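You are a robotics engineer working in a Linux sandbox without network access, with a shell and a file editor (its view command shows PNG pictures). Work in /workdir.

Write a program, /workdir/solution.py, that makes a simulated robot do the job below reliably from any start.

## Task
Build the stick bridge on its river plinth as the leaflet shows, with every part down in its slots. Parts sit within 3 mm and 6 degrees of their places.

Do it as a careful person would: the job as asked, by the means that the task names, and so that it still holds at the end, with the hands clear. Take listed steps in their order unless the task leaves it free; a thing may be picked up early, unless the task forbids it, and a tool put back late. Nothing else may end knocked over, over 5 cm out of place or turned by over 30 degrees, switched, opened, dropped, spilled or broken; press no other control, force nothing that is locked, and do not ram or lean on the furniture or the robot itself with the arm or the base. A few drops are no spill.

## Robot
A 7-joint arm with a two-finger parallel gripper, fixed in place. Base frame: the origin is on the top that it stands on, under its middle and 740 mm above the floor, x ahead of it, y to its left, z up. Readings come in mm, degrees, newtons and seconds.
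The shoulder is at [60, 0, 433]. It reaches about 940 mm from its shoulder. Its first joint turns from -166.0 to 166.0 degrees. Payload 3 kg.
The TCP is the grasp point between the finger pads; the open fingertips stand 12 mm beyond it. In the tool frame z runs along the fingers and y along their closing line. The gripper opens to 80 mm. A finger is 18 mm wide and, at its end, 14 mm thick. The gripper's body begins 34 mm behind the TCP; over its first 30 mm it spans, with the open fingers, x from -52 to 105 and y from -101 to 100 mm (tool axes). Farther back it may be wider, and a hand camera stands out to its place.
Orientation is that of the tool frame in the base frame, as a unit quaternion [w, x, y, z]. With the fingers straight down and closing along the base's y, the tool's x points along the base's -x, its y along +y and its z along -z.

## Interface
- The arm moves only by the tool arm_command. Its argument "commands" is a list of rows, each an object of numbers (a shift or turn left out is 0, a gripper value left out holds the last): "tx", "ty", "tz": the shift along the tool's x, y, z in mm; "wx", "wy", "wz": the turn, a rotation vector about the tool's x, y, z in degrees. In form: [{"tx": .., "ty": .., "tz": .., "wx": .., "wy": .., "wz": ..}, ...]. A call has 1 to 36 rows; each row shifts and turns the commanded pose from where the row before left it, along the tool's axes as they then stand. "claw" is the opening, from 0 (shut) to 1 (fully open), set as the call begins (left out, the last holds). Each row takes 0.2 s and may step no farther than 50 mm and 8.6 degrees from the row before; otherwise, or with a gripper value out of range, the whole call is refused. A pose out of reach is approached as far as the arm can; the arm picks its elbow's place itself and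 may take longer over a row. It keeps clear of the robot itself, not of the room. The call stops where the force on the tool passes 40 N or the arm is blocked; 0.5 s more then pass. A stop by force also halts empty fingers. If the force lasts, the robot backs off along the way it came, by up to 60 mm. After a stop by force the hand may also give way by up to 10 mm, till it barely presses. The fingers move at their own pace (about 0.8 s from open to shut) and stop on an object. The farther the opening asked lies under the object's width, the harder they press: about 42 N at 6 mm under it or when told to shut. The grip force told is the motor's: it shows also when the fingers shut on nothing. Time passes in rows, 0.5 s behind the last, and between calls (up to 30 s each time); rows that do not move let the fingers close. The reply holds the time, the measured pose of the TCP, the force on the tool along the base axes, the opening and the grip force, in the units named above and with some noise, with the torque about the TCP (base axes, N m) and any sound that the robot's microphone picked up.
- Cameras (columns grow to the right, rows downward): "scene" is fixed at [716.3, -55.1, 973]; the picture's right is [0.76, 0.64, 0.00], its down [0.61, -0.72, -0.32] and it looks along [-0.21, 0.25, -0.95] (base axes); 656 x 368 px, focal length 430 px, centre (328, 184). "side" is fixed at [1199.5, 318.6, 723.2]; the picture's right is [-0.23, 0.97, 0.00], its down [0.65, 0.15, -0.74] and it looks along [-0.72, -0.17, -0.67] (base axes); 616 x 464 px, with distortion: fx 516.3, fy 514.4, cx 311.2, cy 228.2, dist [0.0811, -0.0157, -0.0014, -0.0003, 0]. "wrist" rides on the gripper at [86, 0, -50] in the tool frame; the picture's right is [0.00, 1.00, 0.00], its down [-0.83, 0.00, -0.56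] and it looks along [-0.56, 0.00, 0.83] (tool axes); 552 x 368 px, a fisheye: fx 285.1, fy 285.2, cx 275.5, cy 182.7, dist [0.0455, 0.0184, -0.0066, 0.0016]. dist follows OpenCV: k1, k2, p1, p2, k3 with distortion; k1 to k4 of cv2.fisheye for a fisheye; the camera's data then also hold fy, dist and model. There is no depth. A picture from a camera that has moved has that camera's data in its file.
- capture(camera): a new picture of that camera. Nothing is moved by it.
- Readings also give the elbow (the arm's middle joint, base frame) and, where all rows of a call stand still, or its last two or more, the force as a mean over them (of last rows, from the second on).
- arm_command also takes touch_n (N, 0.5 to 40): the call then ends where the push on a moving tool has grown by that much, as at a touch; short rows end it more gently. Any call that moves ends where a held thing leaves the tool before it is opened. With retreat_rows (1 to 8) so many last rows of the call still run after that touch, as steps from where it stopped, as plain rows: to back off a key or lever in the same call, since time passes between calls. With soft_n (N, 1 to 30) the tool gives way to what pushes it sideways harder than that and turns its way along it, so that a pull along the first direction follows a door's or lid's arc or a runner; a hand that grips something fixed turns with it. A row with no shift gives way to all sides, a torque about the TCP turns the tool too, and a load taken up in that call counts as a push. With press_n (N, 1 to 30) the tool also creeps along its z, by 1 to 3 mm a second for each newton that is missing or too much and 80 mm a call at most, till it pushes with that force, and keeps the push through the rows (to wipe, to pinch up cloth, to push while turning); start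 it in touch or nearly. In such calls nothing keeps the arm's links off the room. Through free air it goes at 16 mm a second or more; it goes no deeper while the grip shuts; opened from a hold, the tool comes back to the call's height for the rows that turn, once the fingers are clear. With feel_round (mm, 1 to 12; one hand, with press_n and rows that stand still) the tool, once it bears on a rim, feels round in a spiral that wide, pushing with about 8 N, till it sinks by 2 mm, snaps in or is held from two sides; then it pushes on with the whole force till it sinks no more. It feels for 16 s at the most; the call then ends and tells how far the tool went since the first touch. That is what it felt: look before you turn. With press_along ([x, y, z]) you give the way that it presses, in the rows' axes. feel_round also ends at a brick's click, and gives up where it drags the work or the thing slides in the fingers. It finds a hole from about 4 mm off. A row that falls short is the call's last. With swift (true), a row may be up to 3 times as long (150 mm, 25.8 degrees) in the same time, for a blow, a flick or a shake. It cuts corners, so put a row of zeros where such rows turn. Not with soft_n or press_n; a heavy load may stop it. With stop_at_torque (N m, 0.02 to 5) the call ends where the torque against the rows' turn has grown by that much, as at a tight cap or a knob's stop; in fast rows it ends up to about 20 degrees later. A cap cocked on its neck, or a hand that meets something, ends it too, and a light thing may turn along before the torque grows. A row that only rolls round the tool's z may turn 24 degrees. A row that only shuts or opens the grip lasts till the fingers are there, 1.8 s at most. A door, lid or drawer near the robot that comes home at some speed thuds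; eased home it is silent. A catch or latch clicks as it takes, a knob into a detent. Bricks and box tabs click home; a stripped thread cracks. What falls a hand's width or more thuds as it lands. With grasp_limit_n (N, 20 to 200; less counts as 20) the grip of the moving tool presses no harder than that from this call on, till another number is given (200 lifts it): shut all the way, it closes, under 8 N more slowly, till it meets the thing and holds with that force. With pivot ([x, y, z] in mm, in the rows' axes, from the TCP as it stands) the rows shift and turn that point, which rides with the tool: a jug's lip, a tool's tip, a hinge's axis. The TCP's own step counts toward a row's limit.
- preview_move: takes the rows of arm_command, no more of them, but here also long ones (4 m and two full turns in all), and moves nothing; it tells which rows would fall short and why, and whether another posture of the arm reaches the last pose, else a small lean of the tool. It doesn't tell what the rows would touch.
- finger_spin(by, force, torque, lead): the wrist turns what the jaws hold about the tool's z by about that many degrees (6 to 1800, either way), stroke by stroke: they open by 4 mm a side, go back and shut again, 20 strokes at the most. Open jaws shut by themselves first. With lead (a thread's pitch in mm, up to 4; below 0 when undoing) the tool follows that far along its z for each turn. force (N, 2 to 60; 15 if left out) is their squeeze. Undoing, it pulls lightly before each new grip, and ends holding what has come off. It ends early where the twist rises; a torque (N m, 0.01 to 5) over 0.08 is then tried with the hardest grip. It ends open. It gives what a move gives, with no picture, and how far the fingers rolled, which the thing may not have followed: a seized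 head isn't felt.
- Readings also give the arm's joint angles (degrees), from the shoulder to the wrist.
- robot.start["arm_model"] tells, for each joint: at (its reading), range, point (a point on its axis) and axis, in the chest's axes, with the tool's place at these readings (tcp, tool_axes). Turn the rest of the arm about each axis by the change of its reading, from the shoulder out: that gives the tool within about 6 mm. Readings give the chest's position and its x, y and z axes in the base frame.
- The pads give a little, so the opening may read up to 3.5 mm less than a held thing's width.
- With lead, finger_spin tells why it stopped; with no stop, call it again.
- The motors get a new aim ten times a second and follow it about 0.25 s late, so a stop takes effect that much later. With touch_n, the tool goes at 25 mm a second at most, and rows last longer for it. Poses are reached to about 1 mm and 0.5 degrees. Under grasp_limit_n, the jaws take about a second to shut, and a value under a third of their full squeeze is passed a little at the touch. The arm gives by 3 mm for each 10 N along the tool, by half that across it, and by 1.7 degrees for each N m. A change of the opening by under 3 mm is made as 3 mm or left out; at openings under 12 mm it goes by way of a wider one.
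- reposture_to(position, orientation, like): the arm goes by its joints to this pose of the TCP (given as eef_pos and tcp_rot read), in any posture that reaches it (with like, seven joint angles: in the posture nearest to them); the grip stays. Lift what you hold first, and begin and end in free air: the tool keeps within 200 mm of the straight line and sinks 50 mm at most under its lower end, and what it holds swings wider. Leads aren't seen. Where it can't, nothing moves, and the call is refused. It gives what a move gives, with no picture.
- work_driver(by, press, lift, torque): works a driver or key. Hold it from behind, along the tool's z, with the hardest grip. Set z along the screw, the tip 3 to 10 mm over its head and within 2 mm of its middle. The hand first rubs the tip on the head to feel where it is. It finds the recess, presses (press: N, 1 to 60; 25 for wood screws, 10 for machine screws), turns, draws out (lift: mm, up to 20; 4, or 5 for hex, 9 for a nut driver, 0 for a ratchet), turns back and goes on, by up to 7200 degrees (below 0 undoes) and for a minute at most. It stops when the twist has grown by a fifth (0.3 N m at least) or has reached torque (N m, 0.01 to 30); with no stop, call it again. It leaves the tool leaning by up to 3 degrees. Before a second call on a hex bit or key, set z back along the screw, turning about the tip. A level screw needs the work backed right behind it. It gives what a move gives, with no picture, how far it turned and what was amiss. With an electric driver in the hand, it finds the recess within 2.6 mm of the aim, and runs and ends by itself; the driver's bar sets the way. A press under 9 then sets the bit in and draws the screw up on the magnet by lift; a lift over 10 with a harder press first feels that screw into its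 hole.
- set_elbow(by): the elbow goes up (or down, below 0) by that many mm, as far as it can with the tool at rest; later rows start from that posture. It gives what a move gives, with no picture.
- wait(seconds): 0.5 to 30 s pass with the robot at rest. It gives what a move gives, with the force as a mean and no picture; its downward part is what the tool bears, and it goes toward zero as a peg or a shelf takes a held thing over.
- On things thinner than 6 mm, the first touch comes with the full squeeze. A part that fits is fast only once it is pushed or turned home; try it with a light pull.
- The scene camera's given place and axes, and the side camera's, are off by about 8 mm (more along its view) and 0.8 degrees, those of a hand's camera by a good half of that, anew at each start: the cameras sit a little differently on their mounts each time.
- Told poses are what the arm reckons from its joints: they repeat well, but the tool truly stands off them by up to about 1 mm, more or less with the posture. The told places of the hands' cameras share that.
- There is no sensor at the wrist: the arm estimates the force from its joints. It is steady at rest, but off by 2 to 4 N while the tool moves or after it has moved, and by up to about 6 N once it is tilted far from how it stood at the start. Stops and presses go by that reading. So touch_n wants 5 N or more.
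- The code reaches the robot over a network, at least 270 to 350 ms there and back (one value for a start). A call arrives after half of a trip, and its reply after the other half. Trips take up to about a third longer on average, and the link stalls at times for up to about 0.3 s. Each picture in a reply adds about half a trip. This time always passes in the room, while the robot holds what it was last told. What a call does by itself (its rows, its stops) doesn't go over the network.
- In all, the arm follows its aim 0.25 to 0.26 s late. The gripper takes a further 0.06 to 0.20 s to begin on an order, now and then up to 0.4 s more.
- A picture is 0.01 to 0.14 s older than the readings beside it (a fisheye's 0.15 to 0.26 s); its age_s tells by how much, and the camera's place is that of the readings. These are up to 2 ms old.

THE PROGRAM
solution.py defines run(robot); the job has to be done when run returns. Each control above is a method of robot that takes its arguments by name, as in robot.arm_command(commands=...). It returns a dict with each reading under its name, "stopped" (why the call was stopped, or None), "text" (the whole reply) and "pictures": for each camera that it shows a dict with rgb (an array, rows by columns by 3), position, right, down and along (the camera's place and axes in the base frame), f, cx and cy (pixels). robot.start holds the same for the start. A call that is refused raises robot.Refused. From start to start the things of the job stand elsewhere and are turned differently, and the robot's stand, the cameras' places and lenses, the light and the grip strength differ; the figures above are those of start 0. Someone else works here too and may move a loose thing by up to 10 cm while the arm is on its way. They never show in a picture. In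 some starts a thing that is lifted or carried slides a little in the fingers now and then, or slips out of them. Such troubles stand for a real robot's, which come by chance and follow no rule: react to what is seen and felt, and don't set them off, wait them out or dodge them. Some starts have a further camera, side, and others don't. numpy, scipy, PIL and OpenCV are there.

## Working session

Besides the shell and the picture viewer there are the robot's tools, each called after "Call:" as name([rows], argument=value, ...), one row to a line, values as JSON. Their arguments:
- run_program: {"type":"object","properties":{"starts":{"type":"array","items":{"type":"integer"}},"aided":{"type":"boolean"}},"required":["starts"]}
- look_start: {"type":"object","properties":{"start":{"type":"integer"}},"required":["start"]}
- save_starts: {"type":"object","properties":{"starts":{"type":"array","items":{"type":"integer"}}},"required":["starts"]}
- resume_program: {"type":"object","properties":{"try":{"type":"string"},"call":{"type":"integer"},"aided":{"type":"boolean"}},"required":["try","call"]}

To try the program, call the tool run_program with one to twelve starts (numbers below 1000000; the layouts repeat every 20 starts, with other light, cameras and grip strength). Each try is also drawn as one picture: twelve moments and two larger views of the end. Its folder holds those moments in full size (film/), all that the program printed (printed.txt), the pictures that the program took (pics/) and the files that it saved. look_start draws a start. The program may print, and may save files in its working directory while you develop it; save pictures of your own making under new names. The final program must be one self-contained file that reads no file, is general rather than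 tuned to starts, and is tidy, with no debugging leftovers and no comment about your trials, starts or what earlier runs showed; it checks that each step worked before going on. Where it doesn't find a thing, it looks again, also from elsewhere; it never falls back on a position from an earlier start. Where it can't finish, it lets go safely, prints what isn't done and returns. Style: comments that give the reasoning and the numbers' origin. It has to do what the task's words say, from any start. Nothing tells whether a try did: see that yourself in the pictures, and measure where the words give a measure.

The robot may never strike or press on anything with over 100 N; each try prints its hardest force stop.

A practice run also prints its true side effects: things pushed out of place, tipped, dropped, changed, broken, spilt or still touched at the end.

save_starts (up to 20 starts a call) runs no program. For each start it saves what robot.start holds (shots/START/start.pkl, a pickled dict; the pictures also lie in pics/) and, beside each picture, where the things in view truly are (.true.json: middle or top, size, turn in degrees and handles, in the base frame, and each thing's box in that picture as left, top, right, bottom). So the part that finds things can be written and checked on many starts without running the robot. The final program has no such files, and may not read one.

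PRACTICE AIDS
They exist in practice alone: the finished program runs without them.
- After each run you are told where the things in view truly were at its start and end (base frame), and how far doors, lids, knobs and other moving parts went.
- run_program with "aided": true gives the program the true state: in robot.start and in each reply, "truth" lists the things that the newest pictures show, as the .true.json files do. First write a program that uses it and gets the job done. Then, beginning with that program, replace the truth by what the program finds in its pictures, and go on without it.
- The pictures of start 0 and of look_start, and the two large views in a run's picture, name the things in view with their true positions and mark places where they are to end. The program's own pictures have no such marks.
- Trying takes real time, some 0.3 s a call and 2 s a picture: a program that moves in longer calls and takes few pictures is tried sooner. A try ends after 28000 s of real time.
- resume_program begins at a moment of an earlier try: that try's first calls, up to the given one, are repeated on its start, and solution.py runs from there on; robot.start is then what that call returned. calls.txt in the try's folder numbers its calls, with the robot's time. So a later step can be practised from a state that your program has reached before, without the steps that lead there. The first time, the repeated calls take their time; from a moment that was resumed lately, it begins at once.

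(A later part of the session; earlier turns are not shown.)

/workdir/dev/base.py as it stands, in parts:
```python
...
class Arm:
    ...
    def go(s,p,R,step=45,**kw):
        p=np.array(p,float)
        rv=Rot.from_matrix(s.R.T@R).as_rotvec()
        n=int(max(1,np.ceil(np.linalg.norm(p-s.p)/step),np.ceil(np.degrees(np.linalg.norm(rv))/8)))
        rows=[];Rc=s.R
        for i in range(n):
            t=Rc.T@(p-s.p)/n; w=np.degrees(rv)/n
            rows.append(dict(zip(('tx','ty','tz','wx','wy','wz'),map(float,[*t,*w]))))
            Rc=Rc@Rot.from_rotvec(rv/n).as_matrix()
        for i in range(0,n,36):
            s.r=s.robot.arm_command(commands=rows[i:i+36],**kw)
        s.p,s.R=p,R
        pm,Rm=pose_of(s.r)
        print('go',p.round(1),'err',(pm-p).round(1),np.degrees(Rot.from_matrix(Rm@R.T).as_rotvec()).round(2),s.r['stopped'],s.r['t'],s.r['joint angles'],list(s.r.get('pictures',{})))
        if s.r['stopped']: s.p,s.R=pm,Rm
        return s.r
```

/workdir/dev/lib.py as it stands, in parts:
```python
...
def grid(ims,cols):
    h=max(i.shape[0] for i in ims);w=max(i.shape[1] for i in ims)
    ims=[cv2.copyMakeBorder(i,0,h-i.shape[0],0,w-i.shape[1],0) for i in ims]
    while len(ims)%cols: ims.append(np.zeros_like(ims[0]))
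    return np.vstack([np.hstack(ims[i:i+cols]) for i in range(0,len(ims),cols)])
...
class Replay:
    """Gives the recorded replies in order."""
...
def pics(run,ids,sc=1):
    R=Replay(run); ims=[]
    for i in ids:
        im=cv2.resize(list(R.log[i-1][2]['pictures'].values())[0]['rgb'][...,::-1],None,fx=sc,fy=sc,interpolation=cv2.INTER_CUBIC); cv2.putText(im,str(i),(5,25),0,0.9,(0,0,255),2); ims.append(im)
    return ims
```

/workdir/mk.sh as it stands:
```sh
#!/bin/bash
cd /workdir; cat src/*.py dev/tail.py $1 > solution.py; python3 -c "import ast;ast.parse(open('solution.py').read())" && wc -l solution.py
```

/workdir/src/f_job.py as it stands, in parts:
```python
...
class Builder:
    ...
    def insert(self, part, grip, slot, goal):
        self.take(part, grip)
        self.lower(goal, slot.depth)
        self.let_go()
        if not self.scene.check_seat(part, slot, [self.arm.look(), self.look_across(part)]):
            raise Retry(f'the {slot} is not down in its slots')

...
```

```bash
cd /workdir && ls dev; cat dev/lib.py dev/snap.py dev/show.py dev/t10.py; ls runs/025_start100 runs/025_start100/film
```

```text
base.py
cam.py
drop.py
dump.py
ed.py
ex1.py
ex2.py
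ex3.py
gridfit.py
hunt.py
lib.py
mont.py
orth.py
posed.pkl
replay.py
show.py
snap.py
t1.py
t10.py
t11.py
t12.py
t13.py
t2.py
t3.py
t4.py
t5.py
t6.py
t7.py
t8.py
t9.py
tail.py
truss.py
truss2.py
import glob,pickle,sys,time,json
exec(''.join(open(f).read() for f in sorted(glob.glob('/workdir/src/*.py'))))
def overlay(view,things,sc=3,crop=None,g=0.8,others=()):
    im=cv2.resize(np.clip((view.picture['rgb'][...,::-1]/255.)**g*255,0,255).astype(np.uint8),None,fx=sc,fy=sc,interpolation=cv2.INTER_CUBIC)
    for i,(sh,T) in enumerate(things):
        p,t=view.edges(sh,T,list(things)+list(others))
        if not len(p): continue
        at,n=view.across(p,t,T); m,c=view.match(at,n,1.5)
        for a,nn,mm,cc in zip(at,n,m,c):
            q=(a+0.5)*sc-0.5; tt=nn[::-1]*(1,-1)*sc*0.8
            col=(0,255,0) if abs(mm)<0.5 and cc>.5 else (255,255,0) if abs(mm)<1 and cc>.5 else (255,0,255)
            cv2.line(im,tuple(((q-tt)*16).astype(int)),tuple(((q+tt)*16).astype(int)),col,1,cv2.LINE_AA,4)
    for sh,T in view.blockers:
        for a in view.pixels(sh.points,T): cv2.circle(im,tuple((a*sc).astype(int)),1,(0,0,255),-1)
    if crop: im=im[crop[2]*sc:crop[3]*sc,crop[0]*sc:crop[1]*sc]
    return im
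def grid(ims,cols):
    h=max(i.shape[0] for i in ims);w=max(i.shape[1] for i in ims)
    ims=[cv2.copyMakeBorder(i,0,h-i.shape[0],0,w-i.shape[1],0) for i in ims]
    while len(ims)%cols: ims.append(np.zeros_like(ims[0]))
    return np.vstack([np.hstack(ims[i:i+cols]) for i in range(0,len(ims),cols)])
def vec(T): return np.r_[T[:3,3],turn_of(T)].round(2)
np.set_printoptions(suppress=True,linewidth=200)
def debug(*a): print(*(f'{x:.2f}' if isinstance(x, (float, np.floating)) else x for x in a))
def keep(*a): pass
class End(Exception): pass
class Replay:
    """Gives the recorded replies in order."""
    class Refused(Exception): pass
    def __init__(s,run,upto=10**9):
        s.start,s.log,s.kept=pickle.load(open(glob.glob(f'/workdir/runs/{run:03d}_*/log.pkl' if isinstance(run,int) else f'/workdir/runs/{run}/log.pkl')[0],'rb')); s.i=0; s.upto=upto
    def __getattr__(s,name):
        def call(**kw):
            if s.i>=min(len(s.log),s.upto): raise End()
            n,k,r=s.log[s.i]; s.i+=1
            if n!=name: raise End(f'call {s.i}: {name} but log has {n}')
            return r
        return call
def kept(run,ids=None,sc=2):
    R=Replay(run); ims=[]
    for i,C,th in R.kept:
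        if ids is None or i in ids:
            p=list(R.log[i-1][2]['pictures'].values())[0]
            im=overlay(View(p,C),[(SHAPES[k],T) for k,T in th],sc); cv2.putText(im,str(i),(5,25),0,0.9,(0,0,255),2); ims.append(im)
    return ims
def pics(run,ids,sc=1):
    R=Replay(run); ims=[]
    for i in ids:
        im=cv2.resize(list(R.log[i-1][2]['pictures'].values())[0]['rgb'][...,::-1],None,fx=sc,fy=sc,interpolation=cv2.INTER_CUBIC); cv2.putText(im,str(i),(5,25),0,0.9,(0,0,255),2); ims.append(im)
    return ims
"""Replays a run with its own source up to its end; saves the scene and the last sets of views for offline work."""
import sys,pickle,numpy as np
run_name=sys.argv[1]
full=open(f'/workdir/runs/{run_name}/solution.py').read()
src=full.split('# ---- development aids')[0]
lib=open('/workdir/dev/lib.py').read().replace("exec(''.join(open(f).read() for f in sorted(glob.glob('/workdir/src/*.py'))))","")
exec(src); exec(lib)
def debug(*a): pass
if '# ---- practice harness' in full: exec('#'+full.split('# ---- practice harness')[1])
R=Replay(run_name,int(sys.argv[2]) if len(sys.argv)>2 else 10**9)
B=Builder(R)
def state():
    sc=B.scene
    return dict(plinth=sc.plinth.copy(),parts=[(p.kind,p.T.copy(),sc.slots.index(p.slot) if p.slot else None) for p in sc.parts],
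        racks=[(next(k for k in RACKS if RACKS[k] is s),T) for s,T in sc.racks],tool=B.arm.tool.copy(),mount=B.arm.mount)
old=Scene.hunt
def hunt(self,kind,place,views):
    c=state(); c.update(kind=kind,place=place,views=[(v.picture,v.camera,v.tool) for v in views])
    r=old(self,kind,place,views); c['found']=self.parts[-1].T if r else None
    pickle.dump(c,open(f'/workdir/cases/h_{run_name}_{R.i}.pkl','wb')); return r
Scene.hunt=hunt
try: B.build()
except (End,Stuck) as e: print('END',repr(e),R.i)
pickle.dump(state(),open(f'/workdir/cases/s_{run_name}.pkl','wb'))
from lib import *
ims=[]
for n in sys.argv[1:]:
    c=pickle.load(open(f'/workdir/cases/{n}.pkl','rb'))
    for p,C,t in c['views'][:4:2] if len(sys.argv)>4 else c['views']:
        v=View(p,C); T=c['found']
        at=c['place']*(1,1,0)+(0,0,35) if T is None else moved(T,SHAPES[c['kind']].middle)
        u=np.clip(v.pixels(at).astype(int),(160,110),(392,258))
        im=overlay(v,[] if T is None else [(SHAPES[c['kind']],T)],1,(u[0]-160,u[0]+160,u[1]-110,u[1]+110)).copy()
        im=cv2.resize(im,None,fx=1.4,fy=1.4,interpolation=cv2.INTER_CUBIC); cv2.putText(im,n[6:],(5,18),0,0.55,(0,0,255),2); ims.append(im)
cv2.imwrite('/workdir/pics/a.png',grid(ims,4))
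from lib import *
class Fake:
    def __init__(s): s.start=Replay('022_start66').start
    def preview_move(s,**k): return {'text':''}
class Halt(Exception): pass
def load(case):
    B=Builder(Fake()); sc=B.scene; c=pickle.load(open(f'/workdir/cases/{case}.pkl','rb'))
    sc.plinth,B.arm.tool=c['plinth'],c['tool']
    for k,T,s in c['parts']:
        p=Part(k,T); sc.parts.append(p)
        if s is not None: p.slot=sc.slots[s]; p.slot.part=p
    sc.racks=[(RACKS[k],T) for k,T in c['racks']]
    def take(part,grip): print('take',part,vec(grip.on_part),vec(inv(grip.on_part)@grip.approach)[3:],grip.width,'tilt',np.degrees(np.arccos(-(part.T@grip.approach)[2,2])).round())
    B.take=take; B.put_down=lambda T:None
    def insert(part,grip,slot,goal): take(part,grip); print('insert')
    B.insert=insert; B.travel=lambda *a:None; B.arm.move=lambda *a,**k:True
    if 'views' in c: c['views']=[View(p,C,t,[(fingers(80,1),t)]) for p,C,t in c['views']]
    return B,c
if __name__=='__main__':
    t=time.time()
    for k in HOLDS: print(k,len(grips(k)),end=' ')
    print(time.time()-t)
    for n in sys.argv[1:]:
        B,c=load(n); sc=B.scene; t=time.time()
        if 'views' in c: sc.refresh(c['place'],c['views']); sc.hunt(c['kind'],c['place'],c['views'])
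        try: B.work_on(next(s for s in sc.slots if not s.part))
        except Stuck as e: print(e)
        print(round(time.time()-t,1),'s')
runs/025_start100:
calls.txt
debug.txt
film
film.png
log.pkl
pics
printed.txt
solution.py

runs/025_start100/film:
00_0s.png
01_28s.png
02_66s.png
03_106s.png
04_136s.png
05_174s.png
06_220s.png
07_271s.png
08_345s.png
09_493s.png
10_616s.png
11_766s.png
```

```bash
cd /workdir/dev && cat > /tmp/v.py <<'E'
import sys; sys.path.insert(0,'/workdir/dev')
from lib import *
R=Replay('025_start100')
ids=[i+1 for i,(n,k,r) in enumerate(R.log) if n=='capture' and 230<i<292]
print(ids)
for i in range(266,280):
    n,k,r=R.log[i]
    if n=='arm_command': print(i+1,len(k['commands']),{a:b for a,b in k.items() if a!='commands'},r['eef_pos'],r['grip_width'],r['ft_force'],r.get('stopped'), 'thud' in r['text'])
sel=[i for i in ids if i in (234,271)]+[i for i in ids if 276<i<289]
cv2.imwrite('/workdir/pics/a.png',grid(pics('025_start100',sel),3))
E
python3 /tmp/v.py
```

```text
[234, 246, 249, 252, 255, 259, 262, 265, 268, 271, 279, 282, 285, 288, 292]
267 11 {} [458.2, 292.9, 200.2] 79.7 [0.2, -1.5, 0.3] None False
270 19 {'claw': 0.45} [665.3, 70.6, 69.8] 35.6 [0.3, -0.2, -0.6] None False
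272 5 {} [665.4, 70.0, 40.7] 35.6 [1.1, -1.8, -0.1] None False
273 3 {'touch_n': 8} [665.4, 69.7, 24.9] 35.6 [0.8, -1.7, 0.2] None False
274 1 {'claw': 0.0} [665.1, 70.1, 24.8] 0.0 [-0.1, -0.9, -0.7] None False
275 1 {'claw': 0.45} [665.1, 70.1, 25.0] 36.0 [0.2, -1.1, -0.6] None False
276 4 {'claw': 1.0} [663.8, 70.6, 169.9] 79.6 [0.7, 0.5, -1.4] None True
278 9 {} [525.8, 66.8, 170.4] 79.6 [0.7, 0.3, -1.0] None False
```

View /workdir/pics/a.png

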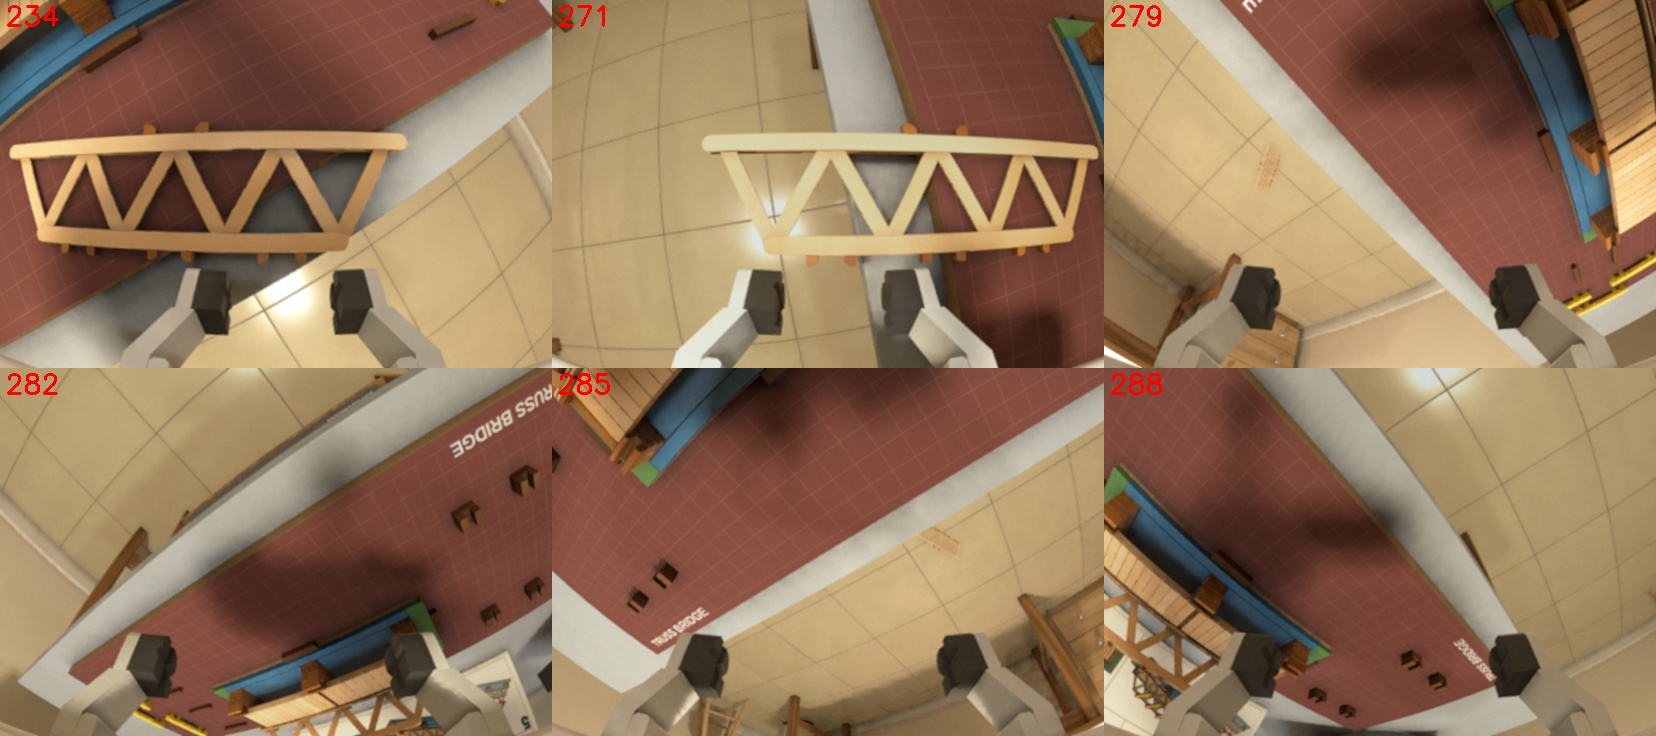

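```bash
cd /workdir && cp -r src bak/src_025 && ./mk.sh
```

```text
1631 solution.py
```

Call:
run_program(starts=[200,201,202,203,204,206,207,208,209,210,211,212])

```text
start 200: the program ran to its end; ended at 1013 s after 1744 calls; force stops 0; side effects: none; picture: runs/026_start200/film.png
truly, at the start (base frame, mm): bridge pier middle [489.0, 77.0, 39.0], turned 135.0 degrees; bridge pier middle [573.0, 162.0, 39.0], turned 135.0 degrees; bridge pier middle [658.0, 247.0, 39.0], turned 135.0 degrees; road deck middle [718.0, 325.0, 31.0], turned 135.0 degrees; road deck middle [617.0, 427.0, 31.0], turned 135.0 degrees; side truss middle [358.0, 74.0, 57.0], turned 135.0 degrees; side truss middle [312.0, 28.0, 57.0], turned 135.0 degrees; cross tie middle [766.0, 383.0, 26.0], turned 45.0 degrees; cross tie middle [674.0, 475.0, 26.0], turned 45.0 degrees; cross tie middle [755.0, 464.0, 26.0], turned 45.0 degrees; river plinth middle [481.0, 254.0, 25.0], turned 45.0 degrees; red craft board middle [513.0, 222.0, 18.0], turned 45.0 degrees; stick bridge leaflet middle [253.0, 444.0, 133.0], turned 42.0 degrees
truly, at the end (base frame, mm): bridge pier middle [401.0, 173.0, 43.0], turned -135.0 degrees; bridge pier middle [482.0, 254.0, 43.0], turned -135.0 degrees; bridge pier middle [563.0, 335.0, 43.0], turned -135.0 degrees; road deck middle [441.0, 214.0, 57.0], turned 45.0 degrees; road deck middle [596.0, 440.0, 29.0], turned 137.0 degrees; side truss middle [358.0, 74.0, 57.0], turned 135.0 degrees; side truss middle [312.0, 28.0, 57.0], turned 135.0 degrees; cross tie middle [766.0, 383.0, 26.0], turned 45.0 degrees; cross tie middle [674.0, 475.0, 26.0], turned 45.0 degrees; cross tie middle [755.0, 464.0, 26.0], turned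 45.0 degrees; river plinth middle [482.0, 254.0, 25.0], turned 45.0 degrees; red craft board middle [513.0, 222.0, 18.0], turned 45.0 degrees; stick bridge leaflet middle [253.0, 444.0, 133.0], turned 42.0 degrees
[1046] SHOVE deck at (718, 325, 27) [-0. -1.  0.] 32.45 315 20
[1538] SHOVE deck at (616, 426, 27) [-0.87  0.5   0.  ] 32.43 45 20
Not done: no part can be brought to the deck at (57, 0, 34) of the plinth
calls 1744 pictures 34 previews 1612 t [1012.4] cpu 223

start 201: the program ran to its end; ended at 383 s after 365 calls; force stops 0; side effects: none; picture: runs/026_start201/film.png
truly, at the start (base frame, mm): bridge pier middle [466.0, 453.0, 39.0], turned -45.0 degrees; bridge pier middle [381.0, 368.0, 39.0], turned -45.0 degrees; bridge pier middle [296.0, 283.0, 39.0], turned -45.0 degrees; road deck middle [236.0, 205.0, 31.0], turned -45.0 degrees; road deck middle [338.0, 103.0, 31.0], turned -45.0 degrees; side truss middle [597.0, 457.0, 57.0], turned -45.0 degrees; side truss middle [643.0, 503.0, 57.0], turned -45.0 degrees; cross tie middle [189.0, 148.0, 26.0], turned -135.0 degrees; cross tie middle [281.0, 56.0, 26.0], turned -135.0 degrees; cross tie middle [199.0, 66.0, 26.0], turned -135.0 degrees; river plinth middle [473.0, 276.0, 25.0], turned -135.0 degrees; red craft board middle [441.0, 308.0, 18.0], turned -135.0 degrees; stick bridge leaflet middle [761.0, 169.0, 133.0], turned -132.0 degrees
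truly, at the end (base frame, mm): bridge pier middle [554.0, 357.0, 43.0], turned 45.0 degrees; bridge pier middle [473.0, 276.0, 43.0], turned 45.0 degrees; bridge pier middle [393.0, 195.0, 43.0], turned 45.0 degrees; road deck middle [433.0, 235.0, 57.0], turned -135.0 degrees; road deck middle [514.0, 317.0, 57.0], turned 45.0 degrees; side truss middle [496.0, 252.0, 83.0], turned -135.0 degrees; side truss middle [643.0, 503.0, 57.0], turned -45.0 degrees; cross tie middle [189.0, 148.0, 26.0], turned -135.0 degrees; cross tie middle [281.0, 56.0, 26.0], turned -135.0 degrees; cross tie middle [199.0, 66.0, 26.0], turned -135.0 degrees; river plinth middle [473.0, 276.0, 25.0], turned -135.0 degrees; red craft board middle [441.0, 308.0, 18.0], turned -135.0 degrees; stick bridge leaflet middle [761.0, 169.0, 133.0], turned -132.0 degrees
[73] RETRY moved: pier at (295, 283, 19)
Not done: no part can be brought to the truss at (0, -33, 34) of the plinth
calls 365 pictures 46 previews 205 t [383.1] cpu 35

start 202: the program ran to its end; ended at 1683 s after 760 calls; force stops 0; side effects: none; picture: runs/026_start202/film.png
truly, at the start (base frame, mm): bridge pier middle [489.0, 77.0, 39.0], turned 135.0 degrees; bridge pier middle [573.0, 162.0, 39.0], turned 135.0 degrees; bridge pier middle [658.0, 247.0, 39.0], turned 135.0 degrees; road deck middle [718.0, 325.0, 31.0], turned 135.0 degrees; road deck middle [617.0, 427.0, 31.0], turned 135.0 degrees; side truss middle [358.0, 74.0, 57.0], turned 135.0 degrees; side truss middle [312.0, 28.0, 57.0], turned 135.0 degrees; cross tie middle [766.0, 383.0, 26.0], turned 45.0 degrees; cross tie middle [674.0, 475.0, 26.0], turned 45.0 degrees; cross tie middle [755.0, 464.0, 26.0],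 turned 45.0 degrees
truly, at the end (base frame, mm): bridge pier middle [401.0, 173.0, 43.0], turned -135.0 degrees; bridge pier middle [481.0, 253.0, 43.0], turned -135.0 degrees; bridge pier middle [562.0, 334.0, 43.0], turned -135.0 degrees; road deck middle [521.0, 294.0, 57.0], turned 45.0 degrees; road deck middle [441.0, 213.0, 57.0], turned 45.0 degrees; side truss middle [458.0, 276.0, 83.0], turned 45.0 degrees; side truss middle [504.0, 230.0, 83.0], turned 45.0 degrees; cross tie middle [441.0, 213.0, 114.0], turned 45.0 degrees; cross tie middle [482.0, 253.0, 114.0], turned 45.0 degrees; cross tie middle [521.0, 293.0, 114.0], turned -135.0 degrees; river plinth middle [481.0, 253.0, 25.0], turned 45.0 degrees; red craft board middle [513.0, 222.0, 18.0], turned 45.0 degrees; stick bridge leaflet middle [324.0, 446.0, 133.0], turned 46.0 degrees
[431] RETRY moved: tie at (607, 138, 25)
calls 760 pictures 153 previews 128 t [1682.8] cpu 573

start 203: the program ran to its end; ended at 553 s after 337 calls; force stops 0; side effects: none; picture: runs/026_start203/film.png
truly, at the start (base frame, mm): bridge pier middle [466.0, 453.0, 39.0], turned -45.0 degrees; bridge pier middle [381.0, 368.0, 39.0], turned -45.0 degrees; bridge pier middle [296.0, 283.0, 39.0], turned -45.0 degrees; road deck middle [236.0, 205.0, 31.0], turned -45.0 degrees; road deck middle [338.0, 103.0, 31.0], turned -45.0 degrees; side truss middle [597.0, 457.0, 57.0], turned -45.0 degrees; side truss middle [643.0, 503.0, 57.0], turned -45.0 degrees; cross tie middle [189.0, 148.0, 26.0], turned -135.0 degrees; cross tie middle [281.0, 56.0, 26.0], turned -135.0 degrees; cross tie middle [199.0, 66.0, 26.0], turned -135.0 degrees; stick bridge leaflet middle [727.0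, 155.0, 133.0], turned -140.0 degrees; river plinth middle [473.0, 276.0, 25.0], turned -135.0 degrees
truly, at the end (base frame, mm): bridge pier middle [554.0, 357.0, 43.0], turned 45.0 degrees; bridge pier middle [474.0, 276.0, 43.0], turned 45.0 degrees; bridge pier middle [394.0, 195.0, 43.0], turned 45.0 degrees; road deck middle [434.0, 235.0, 57.0], turned -135.0 degrees; road deck middle [514.0, 316.0, 57.0], turned -135.0 degrees; side truss middle [497.0, 253.0, 83.0], turned -135.0 degrees; side truss middle [450.0, 299.0, 83.0], turned 45.0 degrees; cross tie middle [513.0, 317.0, 114.0], turned -134.0 degrees; cross tie middle [474.0, 277.0, 114.0], turned -134.0 degrees; cross tie middle [434.0, 235.0, 114.0], turned -134.0 degrees; river plinth middle [473.0, 276.0, 25.0], turned -135.0 degrees; red craft board middle [441.0, 308.0, 18.0], turned -135.0 degrees; stick bridge leaflet middle [727.0, 155.0, 133.0], turned -140.0 degrees
[72] RETRY moved: pier at (296, 286, 18)
[211] RETRY the truss at (643, 504, 85) slipped out of the fingers
calls 337 pictures 88 previews 40 t [552.8] cpu 58

start 204: the program ran to its end; ended at 507 s after 295 calls; force stops 0; side effects: none; picture: runs/026_start204/film.png
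truly, at the start (base frame, mm): bridge pier middle [489.0, 77.0, 39.0], turned 135.0 degrees; bridge pier middle [573.0, 162.0, 39.0], turned 135.0 degrees; bridge pier middle [658.0, 247.0, 39.0], turned 135.0 degrees; road deck middle [718.0, 325.0, 31.0], turned 135.0 degrees; road deck middle [617.0, 427.0, 31.0], turned 135.0 degrees; side truss middle [358.0, 74.0, 57.0], turned 135.0 degrees; side truss middle [312.0, 28.0, 57.0], turned 135.0 degrees; cross tie middle [766.0, 383.0, 26.0], turned 45.0 degrees; cross tie middle [674.0, 474.0, 26.0], turned 45.0 degrees; cross tie middle [755.0, 464.0, 26.0], turned 45.0 degrees; stick bridge leaflet middle [295.0, 403.0, 133.0], turned 40.0 degrees; river plinth middle [482.0, 254.0, 25.0], turned 45.0 degrees; red craft board middle [513.0, 222.0, 18.0], turned 45.0 degrees
truly, at the end (base frame, mm): bridge pier middle [402.0, 173.0, 43.0], turned -135.0 degrees; bridge pier middle [482.0, 253.0, 43.0], turned -135.0 degrees; bridge pier middle [563.0, 335.0, 43.0], turned -135.0 degrees; road deck middle [523.0, 294.0, 57.0], turned 46.0 degrees; road deck middle [442.0, 213.0, 57.0], turned 45.0 degrees; side truss middle [458.0, 276.0, 83.0], turned 45.0 degrees; side truss middle [505.0, 230.0, 83.0], turned 45.0 degrees; cross tie middle [442.0, 213.0, 114.0], turned 45.0 degrees; cross tie middle [482.0, 253.0, 114.0], turned 45.0 degrees; cross tie middle [522.0, 293.0, 114.0], turned 46.0 degrees; river plinth middle [482.0, 254.0, 25.0], turned 45.0 degrees; red craft board middle [513.0, 222.0, 18.0], turned 45.0 degrees; stick bridge leaflet middle [295.0, 403.0, 133.0], turned 40.0 degrees
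[55] RETRY the pier at (574, 161, 82) slipped out of the fingers
calls 295 pictures 75 previews 37 t [507.2] cpu 65

start 206: the program ran to its end; ended at 450 s after 265 calls; force stops 0; side effects: none; picture: runs/026_start206/film.png
truly, at the start (base frame, mm): bridge pier middle [400.0, -241.0, 39.0], turned 90.0 degrees; bridge pier middle [520.0, -241.0, 39.0], turned 90.0 degrees; bridge pier middle [640.0, -241.0, 39.0], turned 90.0 degrees; road deck middle [738.0, -228.0, 31.0], turned 90.0 degrees; road deck middle [738.0, -84.0, 31.0], turned 90.0 degrees; side truss middle [305.0, -151.0, 57.0], turned 90.0 degrees; side truss middle [240.0, -151.0, 57.0], turned 90.0 degrees; cross tie middle [812.0, -221.0, 26.0], turned 0.0 degrees; cross tie middle [812.0, -91.0, 26.0], turned 0.0 degrees; cross tie middle [862.0, -156.0, 26.0], turned 0.0 degrees; river plinth middle [520.0, -111.0, 25.0], turned 0.0 degrees; red craft board middle [520.0, -156.0, 18.0], turned 0.0 degrees; stick bridge leaflet middle [562.0, 194.0, 133.0], turned 7.0 degrees
truly, at the end (base frame, mm): bridge pier middle [406.0, -111.0, 43.0], turned 180.0 degrees; bridge pier middle [520.0, -111.0, 43.0], turned -180.0 degrees; bridge pier middle [634.0, -111.0, 43.0], turned 180.0 degrees; road deck middle [577.0, -111.0, 57.0], turned 0.0 degrees; road deck middle [463.0, -111.0, 57.0], turned 0.0 degrees; side truss middle [520.0, -78.0, 83.0], turned 0.0 degrees; side truss middle [521.0, -144.0, 83.0], turned 0.0 degrees; cross tie middle [464.0, -110.0, 114.0], turned 1.0 degrees; cross tie middle [520.0, -111.0, 114.0], turned 1.0 degrees; cross tie middle [578.0, -111.0, 114.0], turned 1.0 degrees; river plinth middle [520.0, -111.0, 25.0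], turned 0.0 degrees; red craft board middle [520.0, -156.0, 18.0], turned 0.0 degrees; stick bridge leaflet middle [562.0, 194.0, 133.0], turned 7.0 degrees
[32] RETRY the pier at (400, -242, 90) slipped out of the fingers
calls 265 pictures 66 previews 27 t [449.6] cpu 41

start 207: the program ran to its end; ended at 518 s after 320 calls; force stops 0; side effects: none; picture: runs/026_start207/film.png
truly, at the start (base frame, mm): bridge pier middle [466.0, 453.0, 39.0], turned -45.0 degrees; bridge pier middle [381.0, 368.0, 39.0], turned -45.0 degrees; bridge pier middle [296.0, 284.0, 39.0], turned -45.0 degrees; road deck middle [236.0, 205.0, 31.0], turned -45.0 degrees; road deck middle [338.0, 103.0, 31.0], turned -45.0 degrees; side truss middle [597.0, 457.0, 57.0], turned -45.0 degrees; side truss middle [643.0, 503.0, 57.0], turned -45.0 degrees; cross tie middle [189.0, 148.0, 26.0], turned -135.0 degrees; cross tie middle [281.0, 56.0, 26.0], turned -135.0 degrees; cross tie middle [199.0, 66.0, 26.0], turned -135.0 degrees
truly, at the end (base frame, mm): bridge pier middle [554.0, 357.0, 43.0], turned 45.0 degrees; bridge pier middle [473.0, 276.0, 43.0], turned 45.0 degrees; bridge pier middle [393.0, 196.0, 43.0], turned 45.0 degrees; road deck middle [433.0, 236.0, 57.0], turned -135.0 degrees; road deck middle [513.0, 317.0, 57.0], turned -135.0 degrees; side truss middle [497.0, 254.0, 83.0], turned -135.0 degrees; side truss middle [449.0, 299.0, 83.0], turned -135.0 degrees; cross tie middle [514.0, 317.0, 114.0], turned -134.0 degrees; cross tie middle [473.0, 277.0, 114.0], turned -134.0 degrees; cross tie middle [434.0, 236.0, 114.0], turned -134.0 degrees; river plinth middle [473.0, 276.0, 25.0], turned -135.0 degrees;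 red craft board middle [441.0, 308.0, 18.0], turned -135.0 degrees; stick bridge leaflet middle [734.0, 180.0, 133.0], turned -139.0 degrees
[193] RETRY the arm doesn't get to (521, 309, 146)
[215] RETRY moved: tie at (188, 145, 39)
[247] RETRY the arm doesn't get to (521, 309, 146)
calls 320 pictures 79 previews 40 t [518.2] cpu 39

start 208: the program ran to its end; ended at 596 s after 382 calls; force stops 0; side effects: none; picture: runs/026_start208/film.png
truly, at the start (base frame, mm): bridge pier middle [466.0, 453.0, 39.0], turned -45.0 degrees; bridge pier middle [381.0, 368.0, 39.0], turned -45.0 degrees; bridge pier middle [296.0, 283.0, 39.0], turned -45.0 degrees; road deck middle [236.0, 205.0, 31.0], turned -45.0 degrees; road deck middle [338.0, 103.0, 31.0], turned -45.0 degrees; side truss middle [597.0, 457.0, 57.0], turned -45.0 degrees; side truss middle [643.0, 503.0, 57.0], turned -45.0 degrees; cross tie middle [189.0, 148.0, 26.0], turned -135.0 degrees; cross tie middle [281.0, 56.0, 26.0], turned -135.0 degrees; cross tie middle [199.0, 66.0, 26.0], turned -135.0 degrees; river plinth middle [473.0, 276.0, 25.0], turned -135.0 degrees; red craft board middle [441.0, 308.0, 18.0], turned -135.0 degrees; stick bridge leaflet middle [716.0, 144.0, 133.0], turned -146.0 degrees
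truly, at the end (base frame, mm): bridge pier middle [554.0, 357.0, 43.0], turned 45.0 degrees; bridge pier middle [393.0, 196.0, 43.0], turned 45.0 degrees; bridge pier middle [474.0, 277.0, 43.0], turned 45.0 degrees; road deck middle [433.0, 236.0, 57.0], turned -135.0 degrees; road deck middle [514.0, 317.0, 57.0], turned 45.0 degrees; side truss middle [497.0, 254.0, 83.0], turned -135.0 degrees; side truss middle [450.0, 300.0, 83.0], turned -135.0 degrees; cross tie middle [514.0, 317.0, 114.0], turned -134.0 degrees; cross tie middle [474.0, 277.0, 114.0], turned -135.0 degrees; cross tie middle [433.0, 236.0, 114.0], turned -134.0 degrees; river plinth middle [473.0, 277.0, 25.0], turned -135.0 degrees; red craft board middle [441.0, 308.0, 18.0], turned -135.0 degrees; stick bridge leaflet middle [716.0, 144.0, 133.0], turned -146.0 degrees
[53] RETRY the pier at (381, 369, 82) slipped out of the fingers
[174] RETRY moved: deck at (234, 206, 26)
calls 382 pictures 82 previews 91 t [595.8] cpu 55

start 209: the program ran to its end; ended at 690 s after 404 calls; force stops 0; side effects: none; picture: runs/026_start209/film.png
truly, at the start (base frame, mm): bridge pier middle [391.0, 300.0, 39.0], turned 180.0 degrees; bridge pier middle [391.0, 420.0, 39.0], turned 180.0 degrees; bridge pier middle [391.0, 540.0, 39.0], turned 180.0 degrees; road deck middle [378.0, 638.0, 31.0], turned 180.0 degrees; road deck middle [234.0, 638.0, 31.0], turned 180.0 degrees; side truss middle [301.0, 205.0, 57.0], turned 180.0 degrees; side truss middle [301.0, 140.0, 57.0], turned 180.0 degrees; cross tie middle [371.0, 712.0, 26.0], turned 90.0 degrees; cross tie middle [241.0, 712.0, 26.0], turned 90.0 degrees; cross tie middle [306.0, 762.0, 26.0], turned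 90.0 degrees; stick bridge leaflet middle [-5.0, 470.0, 133.0], turned 83.0 degrees; river plinth middle [261.0, 420.0, 25.0], turned 90.0 degrees; red craft board middle [306.0, 420.0, 18.0], turned 90.0 degrees
truly, at the end (base frame, mm): bridge pier middle [261.0, 306.0, 43.0], turned -90.0 degrees; bridge pier middle [262.0, 534.0, 43.0], turned -90.0 degrees; bridge pier middle [261.0, 421.0, 43.0], turned -90.0 degrees; road deck middle [262.0, 477.0, 57.0], turned 90.0 degrees; road deck middle [261.0, 363.0, 57.0], turned 90.0 degrees; side truss middle [228.0, 421.0, 83.0], turned -90.0 degrees; side truss middle [294.0, 421.0, 83.0], turned -90.0 degrees; cross tie middle [262.0, 364.0, 114.0], turned 90.0 degrees; cross tie middle [261.0, 422.0, 114.0], turned 90.0 degrees; cross tie middle [261.0, 478.0, 114.0], turned 90.0 degrees; river plinth middle [261.0, 420.0, 25.0], turned 90.0 degrees; red craft board middle [306.0, 420.0, 18.0], turned 90.0 degrees; stick bridge leaflet middle [-5.0, 470.0, 133.0], turned 83.0 degrees
[29] RETRY moved: pier at (391, 300, 20)
[73] RETRY the pier at (301, 419, 82) slipped out of the fingers
[108] RETRY the pier at (261, 420, 83) slipped out of the fingers
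[226] RETRY the deck at (341, 586, 79) slipped out of the fingers
calls 404 pictures 95 previews 60 t [689.4] cpu 74

start 210: the program ran to its end; ended at 399 s after 242 calls; force stops 0; side effects: none; picture: runs/026_start210/film.png
truly, at the start (base frame, mm): bridge pier middle [466.0, 453.0, 39.0], turned -45.0 degrees; bridge pier middle [381.0, 368.0, 39.0], turned -45.0 degrees; bridge pier middle [296.0, 283.0, 39.0], turned -45.0 degrees; road deck middle [236.0, 205.0, 31.0], turned -45.0 degrees; road deck middle [338.0, 103.0, 31.0], turned -45.0 degrees; side truss middle [597.0, 457.0, 57.0], turned -45.0 degrees; side truss middle [643.0, 503.0, 57.0], turned -45.0 degrees; cross tie middle [189.0, 148.0, 26.0], turned -135.0 degrees; cross tie middle [281.0, 56.0, 26.0], turned -135.0 degrees; cross tie middle [199.0, 66.0, 26.0], turned -135.0 degrees; river plinth middle [473.0, 276.0, 25.0], turned -135.0 degrees; red craft board middle [441.0, 308.0, 18.0], turned -135.0 degrees; stick bridge leaflet middle [733.0, 137.0, 133.0], turned -147.0 degrees
truly, at the end (base frame, mm): bridge pier middle [554.0, 357.0, 43.0], turned 45.0 degrees; bridge pier middle [473.0, 276.0, 43.0], turned 45.0 degrees; bridge pier middle [393.0, 195.0, 43.0], turned 45.0 degrees; road deck middle [433.0, 236.0, 57.0], turned -135.0 degrees; road deck middle [513.0, 317.0, 57.0], turned -135.0 degrees; side truss middle [497.0, 253.0, 83.0], turned -135.0 degrees; side truss middle [450.0, 300.0, 83.0], turned -135.0 degrees; cross tie middle [513.0, 317.0, 114.0], turned -134.0 degrees; cross tie middle [473.0, 277.0, 114.0], turned -135.0 degrees; cross tie middle [433.0, 236.0, 114.0], turned -135.0 degrees; river plinth middle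 [473.0, 276.0, 25.0], turned -135.0 degrees; red craft board middle [441.0, 308.0, 18.0], turned -135.0 degrees; stick bridge leaflet middle [733.0, 137.0, 133.0], turned -147.0 degrees
calls 242 pictures 62 previews 22 t [398.7] cpu 30

start 211: the program ran to its end; ended at 441 s after 278 calls; force stops 0; side effects: none; picture: runs/026_start211/film.png
truly, at the start (base frame, mm): bridge pier middle [441.0, 300.0, 39.0], turned 180.0 degrees; bridge pier middle [441.0, 420.0, 39.0], turned 180.0 degrees; bridge pier middle [441.0, 540.0, 39.0], turned 180.0 degrees; road deck middle [428.0, 638.0, 31.0], turned 180.0 degrees; road deck middle [284.0, 638.0, 31.0], turned 180.0 degrees; side truss middle [351.0, 205.0, 57.0], turned 180.0 degrees; side truss middle [351.0, 140.0, 57.0], turned 180.0 degrees; cross tie middle [421.0, 712.0, 26.0], turned 90.0 degrees; cross tie middle [291.0, 712.0, 26.0], turned 90.0 degrees; cross tie middle [356.0, 762.0, 26.0], turned 90.0 degrees; stick bridge leaflet middle [33.0, 508.0, 133.0], turned 91.0 degrees; river plinth middle [311.0, 420.0, 25.0], turned 90.0 degrees; red craft board middle [356.0, 420.0, 18.0], turned 90.0 degrees
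truly, at the end (base frame, mm): bridge pier middle [311.0, 306.0, 43.0], turned -90.0 degrees; bridge pier middle [312.0, 421.0, 43.0], turned -90.0 degrees; bridge pier middle [312.0, 535.0, 43.0], turned -90.0 degrees; road deck middle [312.0, 478.0, 57.0], turned 90.0 degrees; road deck middle [311.0, 364.0, 57.0], turned 90.0 degrees; side truss middle [279.0, 421.0, 83.0], turned -90.0 degrees; side truss middle [345.0, 421.0, 83.0], turned -90.0 degrees; cross tie middle [312.0, 364.0, 114.0], turned 90.0 degrees; cross tie middle [312.0, 421.0, 114.0], turned 90.0 degrees; cross tie middle [312.0, 478.0, 114.0], turned 90.0 degrees; river plinth middle [311.0, 420.0, 25.0], turned 90.0 degrees; red craft board middle [356.0, 420.0, 18.0], turned 90.0 degrees; stick bridge leaflet middle [33.0, 508.0, 133.0], turned 91.0 degrees
[148] UNSEATED truss at (0, 33, 34) of the plinth [-4.44  0.46  6.5   0.08  1.51 -0.11] 9.87 0.61
[148] RETRY the truss at (0, 33, 34) of the plinth is not down in its slots
calls 278 pictures 71 previews 27 t [440.9] cpu 34

start 212: the program ran to its end; ended at 406 s after 241 calls; force stops 0; side effects: none; picture: runs/026_start212/film.png
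truly, at the start (base frame, mm): bridge pier middle [441.0, 300.0, 39.0], turned 180.0 degrees; bridge pier middle [441.0, 420.0, 39.0], turned 180.0 degrees; bridge pier middle [441.0, 540.0, 39.0], turned 180.0 degrees; road deck middle [428.0, 638.0, 31.0], turned 180.0 degrees; road deck middle [284.0, 638.0, 31.0], turned 180.0 degrees; side truss middle [351.0, 205.0, 57.0], turned 180.0 degrees; side truss middle [351.0, 140.0, 57.0], turned 180.0 degrees; cross tie middle [421.0, 712.0, 26.0], turned 90.0 degrees; cross tie middle [291.0, 712.0, 26.0], turned 90.0 degrees; cross tie middle [356.0, 762.0, 26.0], turned 90.0 degrees; river plinth middle [311.0, 420.0, 25.0], turned 90.0 degrees; red craft board middle [356.0, 420.0, 18.0], turned 90.0 degrees
truly, at the end (base frame, mm): bridge pier middle [312.0, 306.0, 43.0], turned -90.0 degrees; bridge pier middle [312.0, 420.0, 43.0], turned -90.0 degrees; bridge pier middle [311.0, 534.0, 43.0], turned -90.0 degrees; road deck middle [312.0, 478.0, 57.0], turned 90.0 degrees; road deck middle [312.0, 363.0, 57.0], turned 90.0 degrees; side truss middle [279.0, 420.0, 83.0], turned -90.0 degrees; side truss middle [345.0, 420.0, 83.0], turned -90.0 degrees; cross tie middle [312.0, 363.0, 114.0], turned 90.0 degrees; cross tie middle [311.0, 420.0, 114.0], turned 90.0 degrees; cross tie middle [312.0, 477.0, 114.0], turned 89.0 degrees; river plinth middle [312.0, 420.0, 25.0], turned 90.0 degrees; red craft board middle [356.0, 420.0, 18.0], turned 90.0 degrees; stick bridge leaflet middle [15.0, 483.0, 133.0], turned 102.0 degrees
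calls 241 pictures 61 previews 22 t [405.7] cpu 30
```

```bash
cd /workdir/dev && cat > /tmp/v.py <<'E'
import sys,re,collections; sys.path.insert(0,'/workdir/dev')
from lib import *
def go(run,a,b,maxn=14):
    R=Replay(run); c=0
    for i,(n,k,r) in enumerate(R.log):
        if a<=i<b:
            if n=='preview_move':
                c+=1
                if c<=maxn: print(i+1,len(k['commands']),r['text'][:330].replace('\n',' '))
            elif n=='arm_command': print(i+1,len(k['commands']),r['eef_pos'],r.get('joint angles',r.get('joint_angles')))
print(Replay('026_start200').log[5][2].keys())
go('026_start200',118,150,6)
E
grep -n -E "TAKE|placed|SHORT|relay" ../runs/026_start200/debug.txt | cut -c1-150 | head -20; python3 /tmp/v.py;  grep -n -E "TAKE|placed|SHORT|relay" ../runs/026_start201/debug.txt | cut -c1-150 | tail -9
```

```text
13:[27] TAKE pier at (489, 77, 19) [ 33.   0.  40.   0. 180.   0.] [0. 0. 0.]
24:[46]   placed pier at (-114, 0, 4) of the plinth [-0.13 -0.29 -0.24 -0.14 -0.   -0.17] -0.21 0.84
26:[47] TAKE pier at (573, 162, 19) [  0.    0.   23.5   0.  180.    0. ] [0. 0. 0.]
37:[65]   placed pier at (0, 0, 4) of the plinth [-0.3   0.01 -0.2   0.01  0.22  0.23] -0.04 0.81
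39:[66] TAKE pier at (658, 247, 19) [  0.    0.   23.5   0.  180.    0. ] [0. 0. 0.]
50:[86]   placed pier at (114, 0, 4) of the plinth [-0.14 -0.47 -0.2  -0.15 -0.04 -0.15] -0.14 0.87
52:[290]   relay goals 186 336
53:[350]   relay goals 328 336
54:[410]   relay goals 336 336
55:[470]   relay goals 194 352
56:[550]   relay goals 344 352
57:[630]   relay goals 352 352
66:[1140]   relay goals 194 352
67:[1142] TAKE deck at (701, 284, 23) [  0.   0.  15.   0. 180.   0.] [-12.  -0.  -0.]
71:[1174] TAKE deck at (602, 133, 20) [  0.   0.  15.   0. 180.   0.] [0. 0. 0.]
83:[1193]   placed deck at (-57, 0, 34) of the plinth [0.13 0.4  0.33 0.82 0.   0.01] 0.69 0.78
85:[1269]   relay goals 188 352
86:[1329]   relay goals 340 352
87:[1389]   relay goals 352 352
96:[1583]   relay goals 188 352
dict_keys(['stopped', 'text', 't', 'eef_pos', 'tcp_rot', 'ft_force', 'torque', 'grip_width', 'finger_force', 'joint angles', 'elbow', "joints allow a turn about the tool's z of", 'chest position', 'chest axes', 'pictures'])
119 7 would fall short: row 3, 4 (row 3: joint 1, 2 at its end (1 is at the shoulder); short by 60.0 mm and 0.0 degrees; another posture of the arm reaches the last pose)
120 4 would fall short: row 3, 4 (row 3: joint 1, 2 at its end (1 is at the shoulder); short by 60.0 mm and 0.0 degrees; another posture of the arm reaches the last pose)
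121 7 would fall short: row 3, 4 (row 3: joint 1, 2 at its end (1 is at the shoulder); short by 51.0 mm and 0.0 degrees; another posture of the arm reaches the last pose)
122 4 would fall short: row 3, 4 (row 3: joint 1, 2 at its end (1 is at the shoulder); short by 51.0 mm and 0.0 degrees; another posture of the arm reaches the last pose)
123 7 would fall short: row 2, 3, 4 (row 2: joint 1, 2 at its end (1 is at the shoulder); short by 14.0 mm and 10.0 degrees; another posture of the arm reaches the last pose)
124 4 would fall short: row 2, 3, 4 (row 2: joint 1, 2 at its end (1 is at the shoulder); short by 14.0 mm and 10.0 degrees; another posture of the arm reaches the last pose)
97:[162]   placed deck at (57, 0, 34) of the plinth [ 0.21  0.03  0.31 -0.2   0.02 -0.04] 0.42 0.84
99:[243] TAKE truss at (596, 457, 26) [  57.     -0.49   77.11 -110.4   110.4    29.58] [ 0.  0. -0.]
109:[259] SHORT [-0.91 20.48  7.13  5.95 -8.81 57.66]
110:[260] SHORT [-1.2  20.62  8.13  5.78 -8.85 56.19]
111:[261] SHORT [-2.12 20.97  8.03  6.12 -8.59 54.72]
114:[262]   placed truss at (0, 33, 34) of the plinth [ 0.46 -0.05  0.14  0.04 -0.02 -0.04] 0.20 0.68
116:[328]   relay goals 6 26
117:[340]   relay goals 26 26
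118:[352]   relay goals 26 26
```

```bash
cd /workdir/dev && cat > /tmp/v.py <<'E'
import sys,re,collections; sys.path.insert(0,'/workdir/dev')
from lib import *
def go(run,a,b,maxn=14):
    R=Replay(run); c=0; last=None
    for i,(n,k,r) in enumerate(R.log):
        if a<=i<b:
            if n=='preview_move':
                c+=1
                if c<=maxn: print(i+1,len(k['commands']),r['text'][:230].replace('\n',' '))
            elif n=='arm_command':
                j=np.array(r['joint angles'])
                if last is None or np.abs(j-last).max()>12: print(i+1,len(k['commands']),np.round(r['eef_pos']),j.round(),np.round(r['elbow'])); last=j
if __name__=='__main__':
    R=Replay('026_start200'); 
    for j in R.start['arm_model']['joints']: print(j['range'],end=' ')
    print(R.start['joint angles'])
    go('026_start200',0,92,12)
    go('026_start201',140,266,14)
E
python3 /tmp/v.py
```

```text
Traceback (most recent call last):
  File "/tmp/v.py", line 15, in <module>
    for j in R.start['arm_model']['joints']: print(j['range'],end=' ')
             ~~~~~~~~~~~~~~~~~~~~^^^^^^^^^^
KeyError: 'joints'
```

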